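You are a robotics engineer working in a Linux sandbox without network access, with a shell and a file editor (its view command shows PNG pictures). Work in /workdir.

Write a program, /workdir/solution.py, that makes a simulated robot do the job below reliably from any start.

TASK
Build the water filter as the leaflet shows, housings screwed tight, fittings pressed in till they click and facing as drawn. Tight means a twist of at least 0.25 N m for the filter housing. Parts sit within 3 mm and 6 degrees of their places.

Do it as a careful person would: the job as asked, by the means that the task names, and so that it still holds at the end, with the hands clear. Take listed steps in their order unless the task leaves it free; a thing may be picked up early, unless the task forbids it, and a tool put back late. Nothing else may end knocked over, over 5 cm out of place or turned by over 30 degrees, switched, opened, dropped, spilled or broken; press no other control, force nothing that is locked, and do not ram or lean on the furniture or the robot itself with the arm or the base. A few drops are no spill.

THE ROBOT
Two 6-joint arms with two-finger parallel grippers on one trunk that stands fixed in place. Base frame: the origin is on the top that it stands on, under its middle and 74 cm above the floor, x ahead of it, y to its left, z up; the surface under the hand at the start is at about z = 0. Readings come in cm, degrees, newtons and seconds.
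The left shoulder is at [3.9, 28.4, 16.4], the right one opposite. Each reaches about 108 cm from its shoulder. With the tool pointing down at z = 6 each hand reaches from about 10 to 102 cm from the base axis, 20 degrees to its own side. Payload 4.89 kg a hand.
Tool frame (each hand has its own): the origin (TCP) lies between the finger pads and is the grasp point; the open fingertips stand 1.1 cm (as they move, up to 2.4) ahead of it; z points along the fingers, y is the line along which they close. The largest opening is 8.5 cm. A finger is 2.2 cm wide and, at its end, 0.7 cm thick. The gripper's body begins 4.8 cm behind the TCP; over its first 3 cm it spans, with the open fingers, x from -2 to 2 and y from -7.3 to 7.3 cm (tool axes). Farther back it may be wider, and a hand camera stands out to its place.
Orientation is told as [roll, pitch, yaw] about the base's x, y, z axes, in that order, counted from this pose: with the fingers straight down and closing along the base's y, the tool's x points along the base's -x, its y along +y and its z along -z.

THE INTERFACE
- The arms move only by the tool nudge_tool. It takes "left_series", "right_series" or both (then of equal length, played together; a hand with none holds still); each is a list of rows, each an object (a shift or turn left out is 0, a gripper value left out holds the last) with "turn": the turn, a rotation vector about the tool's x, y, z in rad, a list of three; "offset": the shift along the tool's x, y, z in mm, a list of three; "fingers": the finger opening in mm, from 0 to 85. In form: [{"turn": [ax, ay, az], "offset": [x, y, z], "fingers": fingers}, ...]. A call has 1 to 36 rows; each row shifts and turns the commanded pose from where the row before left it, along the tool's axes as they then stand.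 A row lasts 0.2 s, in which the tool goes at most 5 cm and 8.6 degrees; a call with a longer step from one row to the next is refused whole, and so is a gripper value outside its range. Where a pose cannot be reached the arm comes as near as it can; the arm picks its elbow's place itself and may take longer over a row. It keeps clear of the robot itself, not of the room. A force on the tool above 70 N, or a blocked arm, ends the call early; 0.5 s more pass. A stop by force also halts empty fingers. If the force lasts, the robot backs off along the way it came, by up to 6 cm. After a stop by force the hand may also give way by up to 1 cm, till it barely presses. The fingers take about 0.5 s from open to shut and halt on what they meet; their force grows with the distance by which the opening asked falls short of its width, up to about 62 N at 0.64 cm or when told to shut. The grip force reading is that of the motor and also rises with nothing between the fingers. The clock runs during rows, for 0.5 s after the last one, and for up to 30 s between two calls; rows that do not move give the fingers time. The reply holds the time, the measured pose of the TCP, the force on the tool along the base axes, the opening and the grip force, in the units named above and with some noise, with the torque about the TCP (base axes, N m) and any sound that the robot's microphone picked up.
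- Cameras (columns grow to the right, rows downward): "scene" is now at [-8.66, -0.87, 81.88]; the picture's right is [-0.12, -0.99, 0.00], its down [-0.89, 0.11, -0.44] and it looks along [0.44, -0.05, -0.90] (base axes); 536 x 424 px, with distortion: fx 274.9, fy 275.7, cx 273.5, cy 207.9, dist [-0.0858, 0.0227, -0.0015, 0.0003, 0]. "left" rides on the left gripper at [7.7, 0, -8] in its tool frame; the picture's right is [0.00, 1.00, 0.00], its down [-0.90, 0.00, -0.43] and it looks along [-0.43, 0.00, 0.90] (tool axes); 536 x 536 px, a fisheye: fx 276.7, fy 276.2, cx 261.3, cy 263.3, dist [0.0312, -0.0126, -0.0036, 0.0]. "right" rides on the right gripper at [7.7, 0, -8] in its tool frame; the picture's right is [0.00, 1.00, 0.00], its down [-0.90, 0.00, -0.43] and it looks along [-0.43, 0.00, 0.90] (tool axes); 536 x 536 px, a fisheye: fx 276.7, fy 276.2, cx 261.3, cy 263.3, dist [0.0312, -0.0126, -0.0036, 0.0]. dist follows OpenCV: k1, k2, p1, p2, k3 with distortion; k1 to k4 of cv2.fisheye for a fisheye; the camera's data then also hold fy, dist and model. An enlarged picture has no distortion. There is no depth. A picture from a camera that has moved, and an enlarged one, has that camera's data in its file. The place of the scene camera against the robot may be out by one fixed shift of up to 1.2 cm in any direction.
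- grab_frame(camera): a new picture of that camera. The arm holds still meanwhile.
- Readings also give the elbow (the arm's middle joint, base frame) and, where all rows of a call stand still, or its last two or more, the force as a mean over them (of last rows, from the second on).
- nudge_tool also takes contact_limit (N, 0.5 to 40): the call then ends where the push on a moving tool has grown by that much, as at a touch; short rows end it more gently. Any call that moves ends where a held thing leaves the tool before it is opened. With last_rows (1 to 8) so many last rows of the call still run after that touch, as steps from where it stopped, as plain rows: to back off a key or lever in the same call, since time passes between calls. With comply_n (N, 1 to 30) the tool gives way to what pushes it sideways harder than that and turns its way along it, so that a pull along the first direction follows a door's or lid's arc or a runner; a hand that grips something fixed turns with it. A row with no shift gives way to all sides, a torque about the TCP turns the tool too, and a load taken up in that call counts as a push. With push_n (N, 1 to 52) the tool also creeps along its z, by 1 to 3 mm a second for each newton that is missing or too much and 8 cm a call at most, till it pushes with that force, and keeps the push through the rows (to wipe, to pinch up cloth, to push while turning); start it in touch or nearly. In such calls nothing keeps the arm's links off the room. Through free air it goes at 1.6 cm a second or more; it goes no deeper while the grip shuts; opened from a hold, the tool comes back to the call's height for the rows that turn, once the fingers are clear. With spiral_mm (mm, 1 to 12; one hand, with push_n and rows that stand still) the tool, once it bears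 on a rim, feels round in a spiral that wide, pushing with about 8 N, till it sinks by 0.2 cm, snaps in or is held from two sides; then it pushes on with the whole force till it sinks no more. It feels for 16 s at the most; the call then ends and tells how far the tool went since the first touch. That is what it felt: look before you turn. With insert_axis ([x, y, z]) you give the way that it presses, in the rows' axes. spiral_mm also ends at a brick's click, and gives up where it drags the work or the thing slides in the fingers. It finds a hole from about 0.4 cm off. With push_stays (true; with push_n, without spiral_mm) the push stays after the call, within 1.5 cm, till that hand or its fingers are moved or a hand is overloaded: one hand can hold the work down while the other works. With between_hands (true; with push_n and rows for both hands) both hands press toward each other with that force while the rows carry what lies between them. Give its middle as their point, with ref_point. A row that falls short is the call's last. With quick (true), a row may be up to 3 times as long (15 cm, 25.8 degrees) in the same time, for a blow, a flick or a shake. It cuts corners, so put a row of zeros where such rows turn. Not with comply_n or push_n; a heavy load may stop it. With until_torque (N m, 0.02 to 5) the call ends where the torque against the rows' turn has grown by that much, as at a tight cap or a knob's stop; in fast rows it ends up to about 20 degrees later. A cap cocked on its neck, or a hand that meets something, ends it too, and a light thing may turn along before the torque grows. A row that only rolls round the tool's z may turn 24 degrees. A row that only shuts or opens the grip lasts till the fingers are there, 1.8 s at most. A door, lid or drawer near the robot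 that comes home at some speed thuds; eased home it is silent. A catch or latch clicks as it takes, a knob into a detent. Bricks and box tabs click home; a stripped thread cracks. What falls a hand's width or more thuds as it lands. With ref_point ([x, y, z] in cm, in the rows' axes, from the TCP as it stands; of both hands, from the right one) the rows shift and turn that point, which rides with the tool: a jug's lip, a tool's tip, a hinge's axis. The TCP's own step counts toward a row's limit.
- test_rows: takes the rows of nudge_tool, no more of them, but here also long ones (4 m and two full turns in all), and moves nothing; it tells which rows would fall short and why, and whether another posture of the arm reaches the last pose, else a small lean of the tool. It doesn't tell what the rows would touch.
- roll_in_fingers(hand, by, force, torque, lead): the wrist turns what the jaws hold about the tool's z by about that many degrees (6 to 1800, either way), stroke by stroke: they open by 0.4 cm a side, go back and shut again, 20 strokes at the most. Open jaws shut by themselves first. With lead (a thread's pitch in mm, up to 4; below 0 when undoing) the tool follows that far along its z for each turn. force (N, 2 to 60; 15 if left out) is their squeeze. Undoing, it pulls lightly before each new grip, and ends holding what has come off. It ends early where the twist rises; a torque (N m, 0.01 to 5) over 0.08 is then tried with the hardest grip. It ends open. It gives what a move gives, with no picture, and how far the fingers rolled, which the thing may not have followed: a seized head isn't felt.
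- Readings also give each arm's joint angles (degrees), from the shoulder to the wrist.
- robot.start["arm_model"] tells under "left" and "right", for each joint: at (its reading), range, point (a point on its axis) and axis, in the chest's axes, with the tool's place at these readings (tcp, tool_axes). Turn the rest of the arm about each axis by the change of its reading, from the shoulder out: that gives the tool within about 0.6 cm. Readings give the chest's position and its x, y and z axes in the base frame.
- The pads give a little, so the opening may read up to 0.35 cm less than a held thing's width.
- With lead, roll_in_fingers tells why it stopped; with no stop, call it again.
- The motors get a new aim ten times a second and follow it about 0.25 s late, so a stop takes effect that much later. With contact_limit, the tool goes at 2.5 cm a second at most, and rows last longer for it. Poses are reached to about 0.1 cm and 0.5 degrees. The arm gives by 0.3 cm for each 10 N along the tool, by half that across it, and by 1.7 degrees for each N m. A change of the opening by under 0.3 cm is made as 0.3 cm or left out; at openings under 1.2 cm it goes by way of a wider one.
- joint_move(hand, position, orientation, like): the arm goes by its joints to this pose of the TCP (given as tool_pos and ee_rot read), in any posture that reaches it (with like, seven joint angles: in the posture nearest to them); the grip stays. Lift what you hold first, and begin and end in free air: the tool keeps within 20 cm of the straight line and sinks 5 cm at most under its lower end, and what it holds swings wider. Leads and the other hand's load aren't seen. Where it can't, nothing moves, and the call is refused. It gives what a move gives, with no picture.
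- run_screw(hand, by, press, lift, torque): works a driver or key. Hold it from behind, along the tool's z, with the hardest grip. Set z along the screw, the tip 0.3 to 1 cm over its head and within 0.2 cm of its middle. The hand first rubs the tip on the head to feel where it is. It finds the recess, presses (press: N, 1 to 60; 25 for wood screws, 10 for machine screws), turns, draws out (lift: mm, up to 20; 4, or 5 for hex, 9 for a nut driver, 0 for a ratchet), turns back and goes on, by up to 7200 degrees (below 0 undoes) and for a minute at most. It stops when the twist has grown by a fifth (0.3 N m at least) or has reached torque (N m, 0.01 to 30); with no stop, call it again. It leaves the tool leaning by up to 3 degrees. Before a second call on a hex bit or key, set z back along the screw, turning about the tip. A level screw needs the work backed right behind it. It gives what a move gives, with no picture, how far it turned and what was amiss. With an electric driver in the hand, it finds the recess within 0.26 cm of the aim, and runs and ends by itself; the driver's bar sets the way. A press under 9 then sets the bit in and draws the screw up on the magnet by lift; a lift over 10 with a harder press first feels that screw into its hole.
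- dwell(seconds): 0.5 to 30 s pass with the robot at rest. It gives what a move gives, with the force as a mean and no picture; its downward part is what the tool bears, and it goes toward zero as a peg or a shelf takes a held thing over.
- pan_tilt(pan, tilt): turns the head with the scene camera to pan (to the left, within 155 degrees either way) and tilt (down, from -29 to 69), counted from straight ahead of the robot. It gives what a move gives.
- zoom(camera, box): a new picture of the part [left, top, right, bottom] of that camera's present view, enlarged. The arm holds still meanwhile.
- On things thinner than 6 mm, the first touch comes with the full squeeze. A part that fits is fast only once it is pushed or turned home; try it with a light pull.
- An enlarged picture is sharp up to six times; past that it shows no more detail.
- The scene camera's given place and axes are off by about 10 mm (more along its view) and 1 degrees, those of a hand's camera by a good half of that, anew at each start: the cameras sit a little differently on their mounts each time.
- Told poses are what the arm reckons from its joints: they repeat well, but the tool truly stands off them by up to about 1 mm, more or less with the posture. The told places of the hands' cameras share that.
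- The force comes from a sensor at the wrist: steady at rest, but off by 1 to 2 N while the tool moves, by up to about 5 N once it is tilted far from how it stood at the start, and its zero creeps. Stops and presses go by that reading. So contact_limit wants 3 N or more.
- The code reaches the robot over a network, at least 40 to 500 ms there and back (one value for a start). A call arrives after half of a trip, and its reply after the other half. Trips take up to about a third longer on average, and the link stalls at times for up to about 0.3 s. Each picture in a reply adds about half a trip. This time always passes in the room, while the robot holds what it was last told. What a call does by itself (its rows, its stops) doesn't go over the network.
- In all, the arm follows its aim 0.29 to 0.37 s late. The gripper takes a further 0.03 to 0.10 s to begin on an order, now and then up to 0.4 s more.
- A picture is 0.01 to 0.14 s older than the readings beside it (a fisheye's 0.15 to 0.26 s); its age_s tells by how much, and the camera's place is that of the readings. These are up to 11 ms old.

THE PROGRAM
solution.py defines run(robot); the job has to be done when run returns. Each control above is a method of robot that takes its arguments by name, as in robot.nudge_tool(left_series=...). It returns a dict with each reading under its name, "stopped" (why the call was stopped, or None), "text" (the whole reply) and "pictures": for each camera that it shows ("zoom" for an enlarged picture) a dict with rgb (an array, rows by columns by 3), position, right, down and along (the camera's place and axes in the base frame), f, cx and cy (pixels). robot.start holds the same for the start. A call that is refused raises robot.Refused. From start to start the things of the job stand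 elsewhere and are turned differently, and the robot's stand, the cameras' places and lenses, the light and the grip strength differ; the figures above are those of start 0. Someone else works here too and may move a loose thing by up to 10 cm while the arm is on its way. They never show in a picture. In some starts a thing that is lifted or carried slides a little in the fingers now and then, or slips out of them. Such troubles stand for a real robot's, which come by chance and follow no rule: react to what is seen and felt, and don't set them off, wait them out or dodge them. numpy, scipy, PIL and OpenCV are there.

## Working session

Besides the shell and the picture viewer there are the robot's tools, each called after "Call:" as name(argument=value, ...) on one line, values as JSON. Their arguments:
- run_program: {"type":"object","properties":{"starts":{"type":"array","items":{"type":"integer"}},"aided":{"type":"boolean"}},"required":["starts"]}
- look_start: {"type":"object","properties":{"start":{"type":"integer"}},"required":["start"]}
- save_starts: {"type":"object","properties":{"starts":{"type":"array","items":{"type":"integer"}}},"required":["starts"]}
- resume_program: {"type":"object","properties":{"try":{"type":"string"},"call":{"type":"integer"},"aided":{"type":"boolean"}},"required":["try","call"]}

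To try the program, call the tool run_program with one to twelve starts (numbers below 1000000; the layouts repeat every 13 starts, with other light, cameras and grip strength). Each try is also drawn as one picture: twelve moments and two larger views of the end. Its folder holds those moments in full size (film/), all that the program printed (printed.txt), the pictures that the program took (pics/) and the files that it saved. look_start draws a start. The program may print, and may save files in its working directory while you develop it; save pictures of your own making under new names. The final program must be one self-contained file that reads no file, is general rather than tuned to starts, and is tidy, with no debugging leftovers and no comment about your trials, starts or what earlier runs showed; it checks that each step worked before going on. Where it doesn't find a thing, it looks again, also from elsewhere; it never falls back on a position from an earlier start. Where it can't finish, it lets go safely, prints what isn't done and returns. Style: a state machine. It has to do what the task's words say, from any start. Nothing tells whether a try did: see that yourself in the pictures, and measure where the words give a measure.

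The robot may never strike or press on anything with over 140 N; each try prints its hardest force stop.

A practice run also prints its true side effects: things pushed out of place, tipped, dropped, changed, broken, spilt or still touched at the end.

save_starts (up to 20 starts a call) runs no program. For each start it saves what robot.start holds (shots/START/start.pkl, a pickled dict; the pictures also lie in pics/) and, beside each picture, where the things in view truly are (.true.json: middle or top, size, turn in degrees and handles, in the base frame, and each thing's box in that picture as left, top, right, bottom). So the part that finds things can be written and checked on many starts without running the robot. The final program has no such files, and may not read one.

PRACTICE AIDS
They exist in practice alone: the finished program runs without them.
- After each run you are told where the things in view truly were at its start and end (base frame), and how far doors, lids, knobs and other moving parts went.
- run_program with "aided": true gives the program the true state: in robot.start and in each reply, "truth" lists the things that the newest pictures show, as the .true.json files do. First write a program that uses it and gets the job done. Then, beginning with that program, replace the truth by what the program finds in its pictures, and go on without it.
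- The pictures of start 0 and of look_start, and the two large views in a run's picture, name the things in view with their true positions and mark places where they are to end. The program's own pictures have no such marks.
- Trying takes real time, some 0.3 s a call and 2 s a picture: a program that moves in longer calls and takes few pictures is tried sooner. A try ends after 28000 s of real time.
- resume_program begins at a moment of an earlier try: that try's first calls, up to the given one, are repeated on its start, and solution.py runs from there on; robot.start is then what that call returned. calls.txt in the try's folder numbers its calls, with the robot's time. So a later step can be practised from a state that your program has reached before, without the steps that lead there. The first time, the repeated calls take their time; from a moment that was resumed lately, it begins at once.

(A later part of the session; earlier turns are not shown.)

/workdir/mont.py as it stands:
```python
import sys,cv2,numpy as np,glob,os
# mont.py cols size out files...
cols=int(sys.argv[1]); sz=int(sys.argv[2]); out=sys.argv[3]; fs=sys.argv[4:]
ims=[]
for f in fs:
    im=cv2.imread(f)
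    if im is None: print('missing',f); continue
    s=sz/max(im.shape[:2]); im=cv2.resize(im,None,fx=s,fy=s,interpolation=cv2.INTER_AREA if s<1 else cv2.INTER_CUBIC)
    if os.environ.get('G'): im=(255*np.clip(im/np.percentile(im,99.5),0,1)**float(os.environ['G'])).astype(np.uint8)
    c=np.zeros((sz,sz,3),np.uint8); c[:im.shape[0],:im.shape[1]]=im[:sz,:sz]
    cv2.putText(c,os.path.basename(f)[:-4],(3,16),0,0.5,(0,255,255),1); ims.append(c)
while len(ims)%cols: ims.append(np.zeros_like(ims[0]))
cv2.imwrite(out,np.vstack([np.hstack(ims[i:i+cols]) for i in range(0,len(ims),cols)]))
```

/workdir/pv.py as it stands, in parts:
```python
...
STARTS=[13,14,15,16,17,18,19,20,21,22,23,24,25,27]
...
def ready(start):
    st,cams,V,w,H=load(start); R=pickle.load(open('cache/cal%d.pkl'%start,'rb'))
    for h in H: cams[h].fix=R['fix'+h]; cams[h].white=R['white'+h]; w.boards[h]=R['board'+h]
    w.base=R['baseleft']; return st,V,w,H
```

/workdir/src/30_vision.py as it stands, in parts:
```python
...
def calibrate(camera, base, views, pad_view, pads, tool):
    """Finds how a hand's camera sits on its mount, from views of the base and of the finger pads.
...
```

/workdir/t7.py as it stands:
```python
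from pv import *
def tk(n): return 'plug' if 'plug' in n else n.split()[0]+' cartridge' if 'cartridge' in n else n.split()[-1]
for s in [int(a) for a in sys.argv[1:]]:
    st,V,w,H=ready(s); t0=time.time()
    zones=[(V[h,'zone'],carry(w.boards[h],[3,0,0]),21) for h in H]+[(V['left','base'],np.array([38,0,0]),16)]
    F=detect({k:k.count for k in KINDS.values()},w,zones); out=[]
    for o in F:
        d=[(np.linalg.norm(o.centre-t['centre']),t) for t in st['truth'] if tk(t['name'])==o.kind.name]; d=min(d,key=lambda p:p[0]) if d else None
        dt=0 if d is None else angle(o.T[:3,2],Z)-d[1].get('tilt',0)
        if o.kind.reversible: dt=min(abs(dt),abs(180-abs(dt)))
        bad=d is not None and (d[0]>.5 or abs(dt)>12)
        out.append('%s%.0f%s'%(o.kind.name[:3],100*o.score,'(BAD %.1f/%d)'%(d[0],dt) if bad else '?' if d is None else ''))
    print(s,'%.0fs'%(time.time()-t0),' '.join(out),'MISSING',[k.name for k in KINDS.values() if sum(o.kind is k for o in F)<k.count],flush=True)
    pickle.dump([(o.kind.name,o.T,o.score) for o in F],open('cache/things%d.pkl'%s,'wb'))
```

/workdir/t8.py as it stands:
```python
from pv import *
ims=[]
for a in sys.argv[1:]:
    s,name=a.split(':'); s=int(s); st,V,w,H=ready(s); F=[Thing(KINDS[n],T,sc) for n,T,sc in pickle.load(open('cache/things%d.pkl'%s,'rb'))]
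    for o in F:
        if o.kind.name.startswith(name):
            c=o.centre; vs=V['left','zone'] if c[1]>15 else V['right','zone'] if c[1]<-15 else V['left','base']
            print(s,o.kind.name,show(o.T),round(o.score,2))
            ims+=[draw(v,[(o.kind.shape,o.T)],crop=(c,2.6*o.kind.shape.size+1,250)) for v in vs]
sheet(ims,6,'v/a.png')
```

View /workdir/v/a.png

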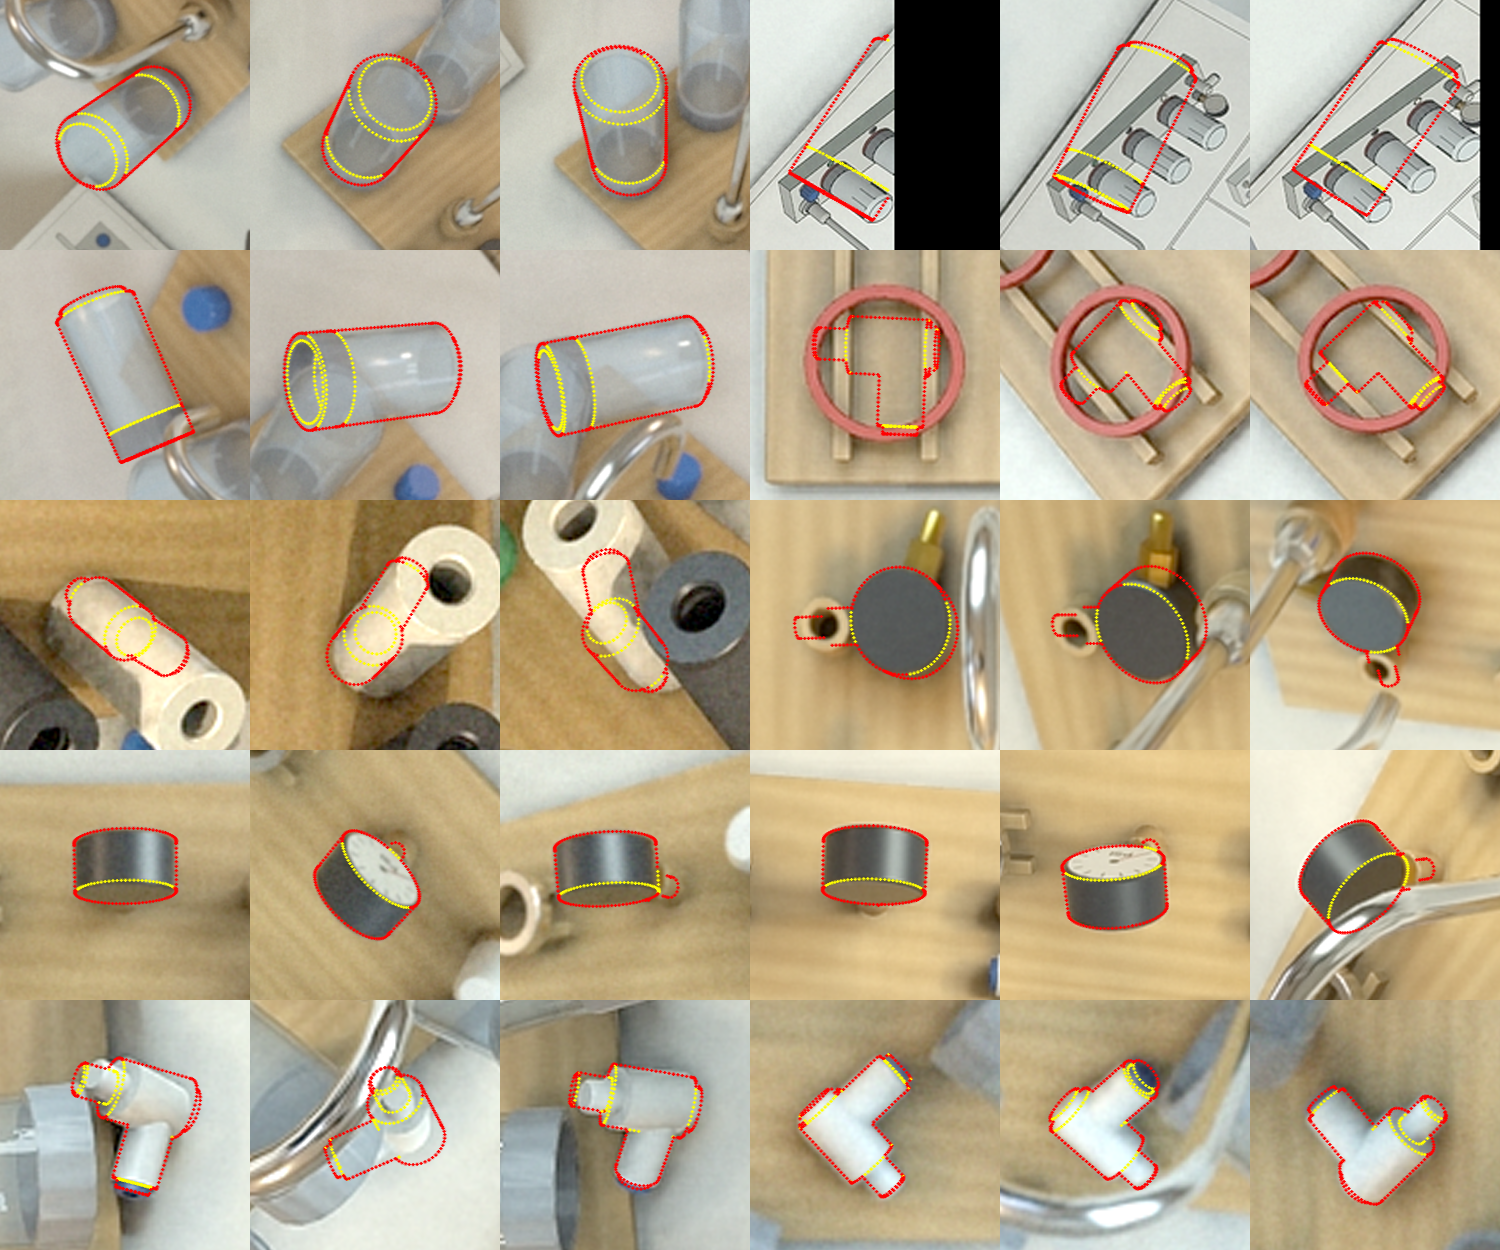

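```bash
cd /workdir
cat exp/e11.py exp/e13.py exp/e14.py | cut -c1-330; ls exp; ls pics | head
```

```text
def run(robot):
    d=Dev(robot,0,'/workdir/runs/016_start0/S.pkl'); h='left'; a=d.arms[h]
    d.world.base=B=d.S['Bleft']; R=tool_down(40)
    for i,x in ((2,8.5),(1,0),(0,-8.5)):
        Q=np.array([x,0,BOSS_TOP]); P=pose(carry(B,Q),R); d.go(h,shifted(P,Z*4),4.8)
        v=d.zoom(h,carry(B,Q),11,f'a{i}'); B=fit(BASE,B,[v],[.1,.05,.03],(.3,.3,.2,.3,.3,1),others=[(GASKET,B@pose([x,0,4.6]))]); P=pose(carry(B,Q),R)
        a.settle(shifted(P,Z*2.6)); ref=fingertip(4.8)
        if i==2: profile(a,.2,12,40,ref)
        elif i==1: r=vertical(a,P,3.0+ref,stride=.5,contact_limit=35); print('cl35 tip %.2f'%(a.T[2,3]-ref),brief(r,h))
        else: t=a.link.readings['time_s']; r=a.play([a.aim]*3,push_n=35); print('push tip %.2f'%(a.T[2,3]-ref),r['time_s']-t,brief(r,h))
        vertical(a,a.aim,10,rest=2); v=d.zoom(h,carry(B,Q),9,f'v{i}')
        T=fit(GASKET,B@pose([x,0,3.4]),[v],[.2,.12,.08,.05,.03,.03],(.3,.3,1,15,15,.1),tint=(1,-1,0),others=[(BASE,B)]); print('ring',show(inverse(B)@T))
    d.world.base=B
    for n,x in (('white',-8.5),('black',0)):
        th=d.thing(d.get(n)[0]['centre']); th.T[2,3]=1.0
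        top_pick(d,h,th,8.3,5.5,2.8,n); Q=np.array([x,0,BOSS_TOP]); R=tool_down(40)
        d.go(h,pose(carry(d.world.base,Q)+Z*1-R@a.grip[:3,3],R)); relfit(d,h,Q,n+'r',w=16)
        g=lambda z: aim_part(a,pose(carry(d.world.base,Q+Z*z)))
        a.settle(g(.3)); r=a.straight(g(-1.6),stride=.3,contact_limit=8); profile(a,.1,7,15,(a.T[:3,:3]@-a.grip[:3,3])[2])
        a.fingers(5); a.held=None; th.T=d.world.base@pose([x,0,3.2]); vertical(a,a.aim,17)
    for k,(n,x) in enumerate((('white',-8.5),('black',0))):
        th=d.thing([t for t in d.get('plug') if t['centre'][2]>2][k]['centre']) if k==0 else d.thing([36.7,24.6]); cart=d.thing(carry(d.world.base,[x,0,0]))
        top_pick(d,h,th,1.3+fingertip(1.6),3.2,1.0,'plug%d'%k,(-1,0,1)); R=tool_down(40); Q=np.array([0,0,8.5])
        d.go(h,pose(carry(cart.T,Q)+Z*1.5-R@a.grip[:3,3],R))
        v=d.zoom(h,carry(cart.T,Q),9,'plugr%d'%k); T0=cart.T; cart.T=fit(CARTRIDGE,cart.T,[v],[.15,.08,.05,.03],(.2,.2,.01,.3,.3,.1),others=[(PLUG,a.T@a.grip)]); print('cart moved',cart.T[:3,3]-T0[:3,3])
        g=lambda z: aim_part(a,pose(carry(cart.T,Q+Z*z)+X*.1*k))
        a.settle(g(.2)); profile(a,.15,14,28,(a.T[:3,:3]@-a.grip[:3,3])[2]+11.7)
        a.fingers(3); a.held=None; th.T=cart.T@pose([0,0,7.7]); vertical(a,a.aim,19,rest=1); d.zoom(h,carry(cart.T,Q),9,'plugu%d'%k)
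    d.go(h,pose([40,42,40],DOWN))
    h='right'; a=d.arms[h]; d.world.base=d.S['Bright']; d.go(h,pose([40,-25,35],DOWN),8.5)
    th=d.thing([44.8,-27.1]); th.T[2,3]=1.0
    top_pick(d,h,th,9.0,7.2,4.5,'hous',pref=0); Q=np.array([-8.5,0,BOSS_TOP]); R=tool_down(0)
    d.go(h,pose(carry(d.world.base,Q)+Z*9.5-R@a.grip[:3,3],R)); d.zoom(h,carry(d.world.base,Q+Z*8),24,'hr0')
    g=lambda z: aim_part(a,pose(carry(d.world.base,Q+Z*z)))
    a.settle(g(9)); r=a.straight(g(.8),stride=1,contact_limit=6); print(brief(r,h)); relfit(d,h,Q,'hr1',w=16); a.settle(g(.3))
    profile(a,.15,14,8,(a.T[:3,:3]@-a.grip[:3,3])[2]); d.zoom(h,carry(d.world.base,Q),12,'hr2')
    d.S['grip']=a.grip; d.S['B']=d.world.base; d.save()
def screw(robot):
    d=Dev(robot,0,'/workdir/runs/017_start0/S.pkl'); h='right'; a=d.arms[h]; G=d.S['grip']; B=d.S['B']
    a.straight(shifted(a.T,Z*.1))
    z=lambda:(a.T@G)[2,3]
    def spin(deg,step,rest=0,**k):
        n=int(np.ceil(abs(deg)/step)); t=a.link.readings['time_s']; q=a.q[5]; ps=[a.aim@pose(R=turn(Z,deg*(i+1)/n)) for i in range(n)]
        r=a.play(ps+ps[-1:]*rest,**k); print('spin %.0f z %.2f dt %.1f'%(a.q[5]-q,z(),r['time_s']-t),brief(r,h)[:190]); return r
    r=spin(165-a.q[5],22,push_n=6,until_torque=.15); axis=carry(B,[-8.5,0,0])
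    for i in range(5):
        a.fingers(6.4); a.straight(pose([axis[0],axis[1],a.T[2,3]],swing(a.T[:3,2],-Z)@a.T[:3,:3])); spin(-165-a.q[5],23); print('   close',brief(a.fingers(4.8),h))
        r=spin(165-a.q[5],22,push_n=6,until_torque=.15)
        if r['stopped']: break
    a.fingers(6.4); a.straight(pose([axis[0],axis[1],a.T[2,3]],swing(a.T[:3,2],-Z)@a.T[:3,:3])); spin(-100-a.q[5],23); print('   close',brief(a.fingers(4.5),h))
    for i in range(14):
        r=spin(6,6,rest=2,push_n=15)
        if abs(r['right_wrist_torque'][2])>1.6: break
    d.zoom(h,axis+Z*4,20,'s')
def fittings(robot):
    d=Dev(robot,11); h='right'; a=d.arms[h]; d.go('left',pose([40,42,40],DOWN)); B=d.calib(h)
    g=np.array(d.get('gauge')[0]['centre']); bc=np.r_[g[:2]+(7.8,0),0]
    v=d.look(h,bc+Z*2,42,180,0,'board',36); v2=d.look(h,bc+Z*6,42,130,25,'board2',36)
    Tb=fit(BOARDS['right'],pose(bc),[v,v2],[.5,.3,.15,.08],(1,1,.01,.1,.1,3)); print('board',show(Tb)); d.world.boards['right']=Tb
    c=[fit(SPOUT,Tb@flat_pose(-.5,7.2,y,1.3),[v,v2],[.6,.3,.15,.08],(.3,.3,.5,3,3,30)) for y in range(0,360,30)]; Ts=max(c,key=lambda T:agreement(SPOUT,T,[v,v2])[0]); print('spout',show(Ts),agreement(SPOUT,Ts,[v,v2]))
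    sp=Th(SPOUT,Ts); d.world.things.append(sp)
    tn=v.tones; bl=cv2.GaussianBlur(tn[...,2]-tn[...,0],(0,0),7); iy,ix=np.unravel_index(bl.argmax(),bl.shape); p=v.on_plane([ix,iy],2.5); p[2]=1
    Tk=fit(KNOB,pose(p),[v,v2],[.4,.2,.1,.05],(1,1,.01,.1,.1,.1),tint=(-1,0,1)); print('knob',show(Tk),agreement(KNOB,Tk,[v,v2])); kn=Th(KNOB,Tk); d.world.things.append(kn)
    def put(name,th,port,zseat,zmouth,yaw,limit,n,tint=None):
        Q=np.array(PORTS[port]+(zmouth,)); B=d.world.base
        Rg=B[:3,:3]@turn(Z,yaw) if yaw is not None else tool_down(0)@a.grip[:3,:3]
        g=lambda z: pose(carry(d.world.base,Q+Z*z),Rg)@inverse(a.grip) if yaw is not None else aim_part(a,pose(carry(d.world.base,Q+Z*z)))
        d.go(h,pose(carry(B,Q+Z*1.5),Rg)@inverse(a.grip)); relfit(d,h,Q,name+'r',tint,w=13); a.settle(g(.25))
        profile(a,.15,n,limit,a.T[2,3]-(a.T@a.grip)[2,3]+zseat); d.zoom(h,carry(d.world.base,Q),10,name+'t'); th.T=a.T@a.grip
    def off(name,th,w):
        a.fingers(w); a.held=None; vertical(a,a.aim,a.aim[2,3]+6,rest=1); d.zoom(h,th.T[:3,3]+Z*2,10,name+'u')
    for name,shape,port,yaw,zg,op in (('gauge',GAUGE,'gauge',-90,3.3+fingertip(1.7),3.4),('elbow',ELBOW,'elbow',180,2.0+fingertip(2),3.6)):
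      try:
        t=d.get(name)[0]; th=d.thing(t['centre']); T=flat_pose(0,0,t['yaw']); th.T=shifted(T,np.array(t['centre'])-carry(T,shape.centre))
        o=90 if name=='gauge' else 0; ys=[y for y in (t['yaw']+o,t['yaw']+o+180) if a.can_take([pose(carry(B,PORTS[port]+(z,)),tool_down(y-t['yaw']+yaw+np.degrees(np.arctan2(B[1,0],B[0,0])))) for z in(8,12)])]
        top_pick(d,h,th,zg,op,0,name,yaws=ys,slack=(.5,.5,.2,3,3,8)); put(name,th,port,3.4,SOCKET_TOP,yaw,42,24)
        print(' pull',brief(a.straight(shifted(a.T,Z*.9),rest=3),h)); a.straight(shifted(a.aim,-Z*.2)); off(name,th,op)
      except Exception as e: print('TROUBLE',name,repr(e))
    try:
        top_pick(d,h,kn,.6+fingertip(2.4),4,0,'knob',(-1,0,1),pref=0); put('knob',kn,'knob',3.84,5.05,None,42,24,(-1,0,1)); off('knob',kn,3.6)
    except Exception as e: print('TROUBLE',repr(e))
    try:
        th=d.thing(d.get('collar')[0]['centre']); th.T[2,3]=1.8
        top_pick(d,h,th,.2+fingertip(3.3),4.6,2.8,'collar',pref=0); put('collar',th,'spout',3.2,SOCKET_TOP,None,20,16); off('collar',th,4.2)
    except Exception as e: print('TROUBLE',repr(e))
    try:
        y=np.degrees(np.arctan2(Ts[1,0],Ts[0,0])); ys=[y+k for k in (0,180) if a.can_take([pose(carry(B,PORTS['spout']+(z,)),tool_down(k+np.degrees(np.arctan2(B[1,0],B[0,0])))) for z in(16,20)])]
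        top_pick(d,h,sp,13.6,3,0,'spout',yaws=ys,slack=(.3,.3,.3,3,3,8)); put('spout',sp,'spout',3.4,SOCKET_TOP,0,42,24); off('spout',sp,3)
    except Exception as e: print('TROUBLE',repr(e))
    d.look(h,carry(B,[0,0,5]),42,200,30,'end',40); d.save()
def run(robot):
    (screw if robot.start['time_s']>5 else fittings)(robot)
def run(robot):
    d=Dev(robot,11,'/workdir/runs/020_start11/S.pkl'); h='right'; a=d.arms[h]; d.go('left',pose([40,42,40],DOWN)); B=d.world.base=d.S['Bright']
    Tb=d.world.boards['right']=flat_pose(32.05,-30.6,0)
    Ts=flat_pose(31.58,-23.5,-90,1.0); sp=Th(SPOUT,Ts); kn=Th(KNOB,pose([27.96,-23.03,1])); d.world.things+=[sp,kn]
    by=np.degrees(np.arctan2(B[1,0],B[0,0]))
    def put(h,name,th,port,zseat,zmouth,yaw,mode,tint=None,off=(0,0,0)):
        a=d.arms[h]; Q=np.array(PORTS[port]+(zmouth,)); B=d.world.base
        Rg=B[:3,:3]@turn(Z,yaw) if yaw is not None else tool_down(by)@a.grip[:3,:3]
        g=lambda z: pose(carry(d.world.base,Q+Z*z)+off,Rg)@inverse(a.grip) if yaw is not None else aim_part(a,pose(carry(d.world.base,Q+Z*z)))
        d.go(h,pose(carry(B,Q+Z*1.5),Rg)@inverse(a.grip)); relfit(d,h,Q,name+'r',tint,w=13,slack=(.1,.1,.05,1,1,1) if name!='spout' else (.001,)*6); a.settle(g(.25))
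        ref=a.T[2,3]-(a.T@a.grip)[2,3]+zseat; rep=lambda w,r: print(' ',w,'z %.2f'%(a.T[2,3]-ref),'t %.1f'%r['time_s'],brief(r,h)[:330],[k for k in r if not k.startswith(('left','right','chest','head','time','text','stopped','pic','truth'))])
        if mode=='profile': profile(a,.15,22,42,ref)
        else:
            rep('touch',a.straight(g(zseat-zmouth),stride=.3,contact_limit=4))
            rep('spiral',a.play([a.aim]*2,push_n=40,spiral_mm=4))
            rep('rest',a.play([a.aim]*3))
        d.zoom(h,carry(d.world.base,Q),10,name+'t'); th.T=a.T@a.grip
        for dz in(.5,.3,.3): rep('pull',a.straight(shifted(a.T,Z*dz),rest=3))
        a.aim=a.T; rep('again',a.straight(shifted(a.T,-Z*2),stride=.2,contact_limit=30))
        if yaw is not None:
            rep('twist',a.straight(a.aim@pose(R=turn(Z,4)),rest=3)); rep('back',a.straight(a.aim@pose(R=turn(Z,-4)),rest=3))
    def off(h,name,th,w):
        a=d.arms[h]; a.fingers(w); a.held=None; a.aim=a.T; vertical(a,a.aim,a.aim[2,3]+6,rest=1); d.zoom(h,th.T[:3,3]+Z*2,10,name+'u')
    for name,shape,port,yaw,zg,op,dy,mode in (('elbow',ELBOW,'elbow',180,2.0+fingertip(2),3.2,180,'profile'),('gauge',GAUGE,'gauge',-90,3.3+fingertip(1.7),3.4,-90,'spiral')):
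      try:
        t=d.get(name)[0]; th=d.thing(t['centre']); y0=t['yaw']+dy; T=flat_pose(0,0,y0); th.T=shifted(T,np.array(t['centre'])-carry(T,shape.centre))
        o=90 if name=='gauge' else 0; ys=[y for y in (y0+o,y0+o+180) if a.can_take([pose(carry(B,PORTS[port]+(z,)),tool_down(y-y0+yaw+by)) for z in(zg+3.4,12)])]
        top_pick(d,h,th,zg,op,0,name,yaws=ys,slack=(.3,.3,.1,2,2,5)); put(h,name,th,port,3.4,SOCKET_TOP,yaw,mode,off=(.15*(mode=='spiral'),0,0)); off(h,name,th,op)
      except Exception as e: print('TROUBLE',name,repr(e))
    try:
        ys=[-90+k for k in (0,180) if a.can_take([pose(carry(B,PORTS['spout']+(z,)),tool_down(k+by)) for z in(16,20)])]
        v=[d.look(h,Ts[:3,3]+Z*9,32,az,40,'spv%d'%az,24) for az in (180,230)]
        top_pick(d,h,sp,13.9,3,0,'spout',yaws=ys,slack=(.05,.05,.001,1,1,4)); a.grip=inverse(pose(sp.T[:3,3]+Z*13.9,a.T[:3,:3]))@sp.T
        put(h,'spout',sp,'spout',3.4,SOCKET_TOP,0,'spiral'); off(h,'spout',sp,3)
        v=[d.look(h,sp.T[:3,3]+Z*3,26,az,45,'spw%d'%az,12) for az in (270,)]
    except Exception as e: print('TROUBLE',repr(e))
    d.S['kn']=kn.T; d.S['sp']=sp.T
    try:
        top_pick(d,h,kn,.6+fingertip(2.4),4,0,'knob',(-1,0,1),pref=0); B=d.world.base; sp.T=shifted(sp.T,Z*50); R=tool_down(0)
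        Q=np.array([0,0,3.2]); d.go(h,pose(carry(B,[4.25,3.4,3.3]),R)@pose(a.grip[:3,3]*(0,0,-1))) if 0 else None
    except Exception as e: print('TROUBLE',repr(e))
    d.S['grip']=a.grip; d.S['B']=d.world.base; d.save()
base.py
d0.py
d1.py
d2.py
e1.py
e10.py
e11.py
e12.py
e13.py
e14.py
e15.py
e2.py
e3.py
e4.py
e5.py
e6.py
e7.py
e8.py
e9.py
h1.py
```

```bash
cd /workdir && cat exp/e10.py | cut -c1-300; grep -A14 -i "place\|ring" runs/016_start0/printed.txt | cut -c1-150 | tail -32; G=0.7 python3 mont.py 5 320 v/a.png $(for s in 0 1 2 3 4 5 6 7 8 9 10 11 12; do echo shots/$s/pics/000_scene.png; done)
```

```text
def top_pick(d,h,th,z,opening,ask,name,tint=None,yaws=range(-180,180,15),pref=40,wide=None):
    a=d.arms[h]; T=th.T; shape=th.kind.shape; C=[]
    for yaw in yaws:
        P=pose(T[:3,3]+Z*z,tool_down(yaw)); ps=[P,shifted(P,Z*2),shifted(P,Z*4)]
        if a.can_take(ps): C.append((min(a.tool_gaps(ps,opening,without=[th]).min(),.8)-abs(wrap(yaw-pref))*1e-4,yaw))
    sc,yaw=max(C); R=tool_down(yaw); print(name,'yaw',yaw,'gap %.2f'%sc)
    up=max(shape.centre[2]*2-z+fingertip(opening)+1,2)
    d.go(h,pose(T[:3,3]+Z*(z+up),R),opening)
    v=d.zoom(h,carry(T,shape.centre),2.4*shape.size+3,name+'p'); T=th.T=fit(shape,T,[v],[.25,.12,.06,.03],(.5,.5,.01,.3,.3,.1),tint=tint); print(show(T),'%.2f'%agreement(shape,T,[v],tint=tint)[0])
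    P=pose(T[:3,3]+Z*z,R); a.straight(shifted(P,Z*.3),contact_limit=8); a.settle(P); print(' close',brief(a.fingers(ask),h)[:150]); a.held=th; a.grip=inverse(a.T)@T
    print(' lift',brief(vertical(a,P,P[2,3]+3,rest=2),h)[:150]); d.inhand(h,name+'h',tint); return P
def run(robot):
    d=Dev(robot,0,'/workdir/runs/013_start0/S.pkl'); h='left'; a=d.arms[h]
    d.go('right',pose([40,-42,40],DOWN)); d.world.base=d.S['Bleft']
    for i,(x,depth,tilt,bias) in enumerate([(-8.5,.42,5,.08),(0,.33,4,.05),(8.5,.42,7,.13)]):
      try:
        g=d.get('gasket')[i]; th=d.thing(g['centre']); T=th.T; T[2,3]=1.8
        C=[]
        for yaw in range(-180,180,15):
            for s in(-1,1):
                R=tool_down(yaw); P=pose(T[:3,3]+s*2.32*R[:,1]+Z*(.5-depth+2.46),R); ps=[P,shifted(P,Z*3)]
                if a.can_take(ps): C.append((min(a.tool_gaps(ps,1.6,without=[th]).min(),.25)+min(a.link_gaps(ps).min(),3)*.01+.1*min(1.5,gaps(posed(Gripper.at(1.6).balls[Gripper.at(1.6).balls[:,3]>0],ps),d.world.bodies(th)).min())-abs(yaw-40)*1e-4,yaw,s))
        _,yaw,s=max(C); print('gasket',i,max(C)); R=tool_down(yaw); grasp=lambda T: pose(T[:3,3]+s*2.32*R[:,1]+Z*(.5-depth+2.46),R)
        d.go(h,shifted(grasp(T),Z*2.5),1.6)
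        v=d.zoom(h,T[:3,3],9,f'p{i}'); T=th.T=fit(GASKET,T,[v],[.25,.12,.06,.03],(.5,.5,.001,.3,.3,.1),tint=(1,-1,0)); print(show(T)); P=grasp(T)
        a.straight(shifted(P,Z*.6)); a.settle(P); print('close',brief(a.fingers(0),h)); a.held=th; a.grip=inverse(a.T)@T
        print('lift',brief(vertical(a,P,P[2,3]+2,rest=2),h)); d.inhand(h,f'h{i}',(1,-1,0),slack=(.3,.3,.2,6,6,6)); print('bite',2.46-(a.grip[2,3]-.5))
        if a.width<.3: a.held=None; a.fingers(1.6); continue
        Q=np.array([x,0,BOSS_TOP]); G=a.grip; R=tool_down(40); d.go(h,pose(carry(d.world.base,Q)+Z*1.5-R@G[:3,3],R))
        relfit(d,h,Q,f'r{i}',(1,-1,0),slack=(.2,.15,.05,2,2,2))
        far=unit(((a.aim@a.grip)[:3,3]-a.aim[:3,3])*(1,1,0))
        def goal(z,off=0): return aim_part(a,pose(carry(d.world.base,Q+Z*z)+far*off,turn(np.cross(Z,far),tilt)))
        a.settle(goal(.6,.1)); relfit(d,h,Q,f's{i}',(1,-1,0),slack=(.05,.05,.03,1,1,1)); a.settle(goal(.45,.1))
        r=a.straight(goal(-.7,.1),stride=.1,contact_limit=4); z=carry(inverse(d.world.base),(a.T@a.grip)[:3,3])-Q; print(brief(r,h)[:70],'ring z',z)
        r=a.straight(goal(z[2]+.05,-bias),rest=2); print(' pull',brief(r,h)[:70]); d.zoom(h,carry(d.world.base,Q),9,f't{i}')
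        a.fingers(1.3); a.held=None; th.T=d.world.base@pose([x,0,3.2]); vertical(a,a.aim,10,rest=2); d.zoom(h,carry(d.world.base,Q),9,f'u{i}')
        P=pose(carry(d.world.base,Q),R); a.straight(shifted(P,Z*3.5),opening=4.75,rest=2)
        r=vertical(a,P,3.6+fingertip(4.75),stride=.25,contact_limit=6); print(' press tip z %.2f'%(a.T[2,3]-fingertip(4.75)),brief(r,h)[:70])
        vertical(a,a.aim,10,rest=2); d.zoom(h,carry(d.world.base,Q),9,f'v{i}')
      except Trouble as e: print('TROUBLE',e)
    for n,x in (('white',-8.5),('black',0)):
        th=d.thing(d.get(n)[0]['centre']); th.T[2,3]=1.0
        top_pick(d,h,th,8.3,5.5,2.8,n); Q=np.array([x,0,BOSS_TOP]); R=tool_down(40)
        d.go(h,pose(carry(d.world.base,Q)+Z*1-R@a.grip[:3,3],R)); relfit(d,h,Q,n+'r',w=16)
        g=lambda z: aim_part(a,pose(carry(d.world.base,Q+Z*z)))
        a.settle(g(.3)); r=a.straight(g(-2.2),stride=.3,contact_limit=8); print(n,'in',carry(inverse(d.world.base),(a.T@a.grip)[:3,3]),brief(r,h)[:90])
        a.fingers(5); a.held=None; th.T=d.world.base@pose([x,0,3.2]); vertical(a,a.aim,17)
    for k,(n,x) in enumerate((('white',-8.5),('black',0))):
        th=d.thing([t for t in d.get('plug') if t['centre'][2]>2][k]['centre']); cart=d.thing(carry(d.world.base,[x,0,0]))
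        top_pick(d,h,th,1.4+fingertip(1.6),3.2,1.2,'plug%d'%k,(-1,0,1)); R=tool_down(40); Q=np.array([0,0,8.5])
        d.go(h,pose(carry(cart.T,Q)+Z*1.5-R@a.grip[:3,3],R))
        v=d.zoom(h,carry(cart.T,Q),9,'plugr%d'%k); T0=cart.T; cart.T=fit(CARTRIDGE,cart.T,[v],[.15,.08,.05,.03],(.2,.2,.01,.3,.3,.1),others=[(PLUG,a.T@a.grip)]); print('cart moved',cart.T[:3,3]-T0[:3,3])
        g=lambda z: aim_part(a,pose(carry(cart.T,Q+Z*z)+X*.08*k))
        a.settle(g(.3))
        for lim in (5,10):
            r=a.straight(g(-1.1),stride=.1,contact_limit=lim); print(' plug',carry(inverse(cart.T),(a.T@a.grip)[:3,3])-Q,brief(r,h)[:200])
        d.zoom(h,carry(cart.T,Q),9,'plugt%d'%k)
        a.fingers(3); a.held=None; th.T=cart.T@pose([0,0,7.7]); vertical(a,a.aim,19,rest=1); d.zoom(h,carry(cart.T,Q),9,'plugu%d'%k)
    d.go(h,pose([40,42,40],DOWN)); d.S['things']=[t.T for t in d.world.things]
    d.calib('right'); d.go('right',pose([40,-25,35],DOWN))
    d.save()
close z4.44 F[0.1 0.4 0.2] T[-0.05 -0.01 -0.01] w0.69 g62 
lift z6.41 F[-0.3  0.2 -0.5] T[-0.03 -0.04 -0.01] w0.69 g61 
h1 shift [ 0.    0.02 -0.02] turn [ 0.32 -1.73 -0.01] [0.84 0.78]
bite 0.35622222875770637
r1 part [ 0.03 -0.01  0.  ] [-0.19  0.44 -0.  ] 0.86 base [-0.   -0.    0.01] 0.81 rel [-0.04 -0.05  1.46]
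s1 part [-0.01  0.02  0.  ] [-0.08  0.17 -0.  ] 0.84 base [ 0.   -0.01 -0.03] 0.83 rel [-0.04  0.05  0.62]
z7.59 F[-0.1  0.2  0.5] T[-0.04  0.    0.  ] w0.69 g61 stopped in row  ring z [-0.06  0.01 -0.13]
 pull z7.66 F[ 0.1 -0.2  0. ] T[0.03 0.01 0.01] w0.69 g61 
 press tip z 5.14 z7.29 F[ 0.4 -0.1  0.8] T[-0.01  0.02  0.  ] w4.79 g0 stopped in row 7
gasket 2 (0.42750000000000005, 15, -1)
[29.24 36.33  1.8 ] tilt 0.0 yaw 0.0
close z4.35 F[ 0.2 -0.1  0.5] T[0.03 0.01 0.02] w0.69 g62 
lift z6.35 F[ 0.3  0.1 -0.7] T[-0.01  0.04 -0.01] w0.69 g62 
h2 shift [ 0.02  0.02 -0.05] turn [-0.59 -0.02  0.  ] [0.83 0.72]
bite 0.46477072882675063
r2 part [-0.01 -0.02 -0.  ] [-0.19 -0.04  0.  ] 0.80 base [0.01 0.01 0.01] 0.86 rel [-0.07  0.06  1.47]
s2 part [ 0.02 -0.    0.  ] [-0.01 -0.04  0.  ] 0.79 base [-0.02 -0.06  0.02] 0.86 rel [ 0.13 -0.14  0.57]
z7.59 F[ 0.2 -0.7  0.4] T[0.03 0.02 0.04] w0.69 g61 stopped in row 9 ( ring z [ 0.13 -0.02 -0.17]
 pull z7.66 F[-0.4  0.1 -0.2] T[0.01 0.01 0.03] w0.69 g61 
 press tip z 4.97 z7.12 F[-0.5  0.1  0.3] T[-0.03 -0.08  0.  ] w4.79 g0 stopped in row 8
white yaw 45 gap 0.80
[44.56 31.3   1.  ] tilt 0.0 yaw 0.0 0.89
 close z9.32 F[-0.1 -0.2  0.2] T[ 0.03 -0.03  0.01] w3.33 g36 
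 lift z12.32 F[-0.5  0.3 -0.7] T[-0.06 -0.1   0.01] w3.33 g36 
whiteh shift [ 0.    0.04 -0.06] turn [-0.45 -0.33 -0.  ] [0.87 0.88]
whiter part [-0.    0.03 -0.04] [ 0.05 -0.04 -0.  ] 0.85 base [0.02 0.06 0.01] 0.83 rel [0.19 0.04 1.01]
white in [-8.46 -0.04  3.3 ] z11.54 F[-0.4  0.3  0.8] T[-0.06 -0.02  0.  ] w3.33 g36 stopped in row 9 (left hand): the 
black yaw 45 gap 0.80
[35.35 30.69  1.  ] tilt 0.0 yaw -0.0 0.87
 close z9.35 F[-0.4 -0.2  0. ] T[ 0.01 -0.07  0.01] w3.40 g38 
 lift z12.35 F[-0.5 -0.1 -1.1] T[ 0.   -0.07  0.  ] w3.40 g38 
blackh shift [-0.01 -0.05 -0.06] turn [ 0.06 -0.13  0.  ] [0.9 0.9]
```

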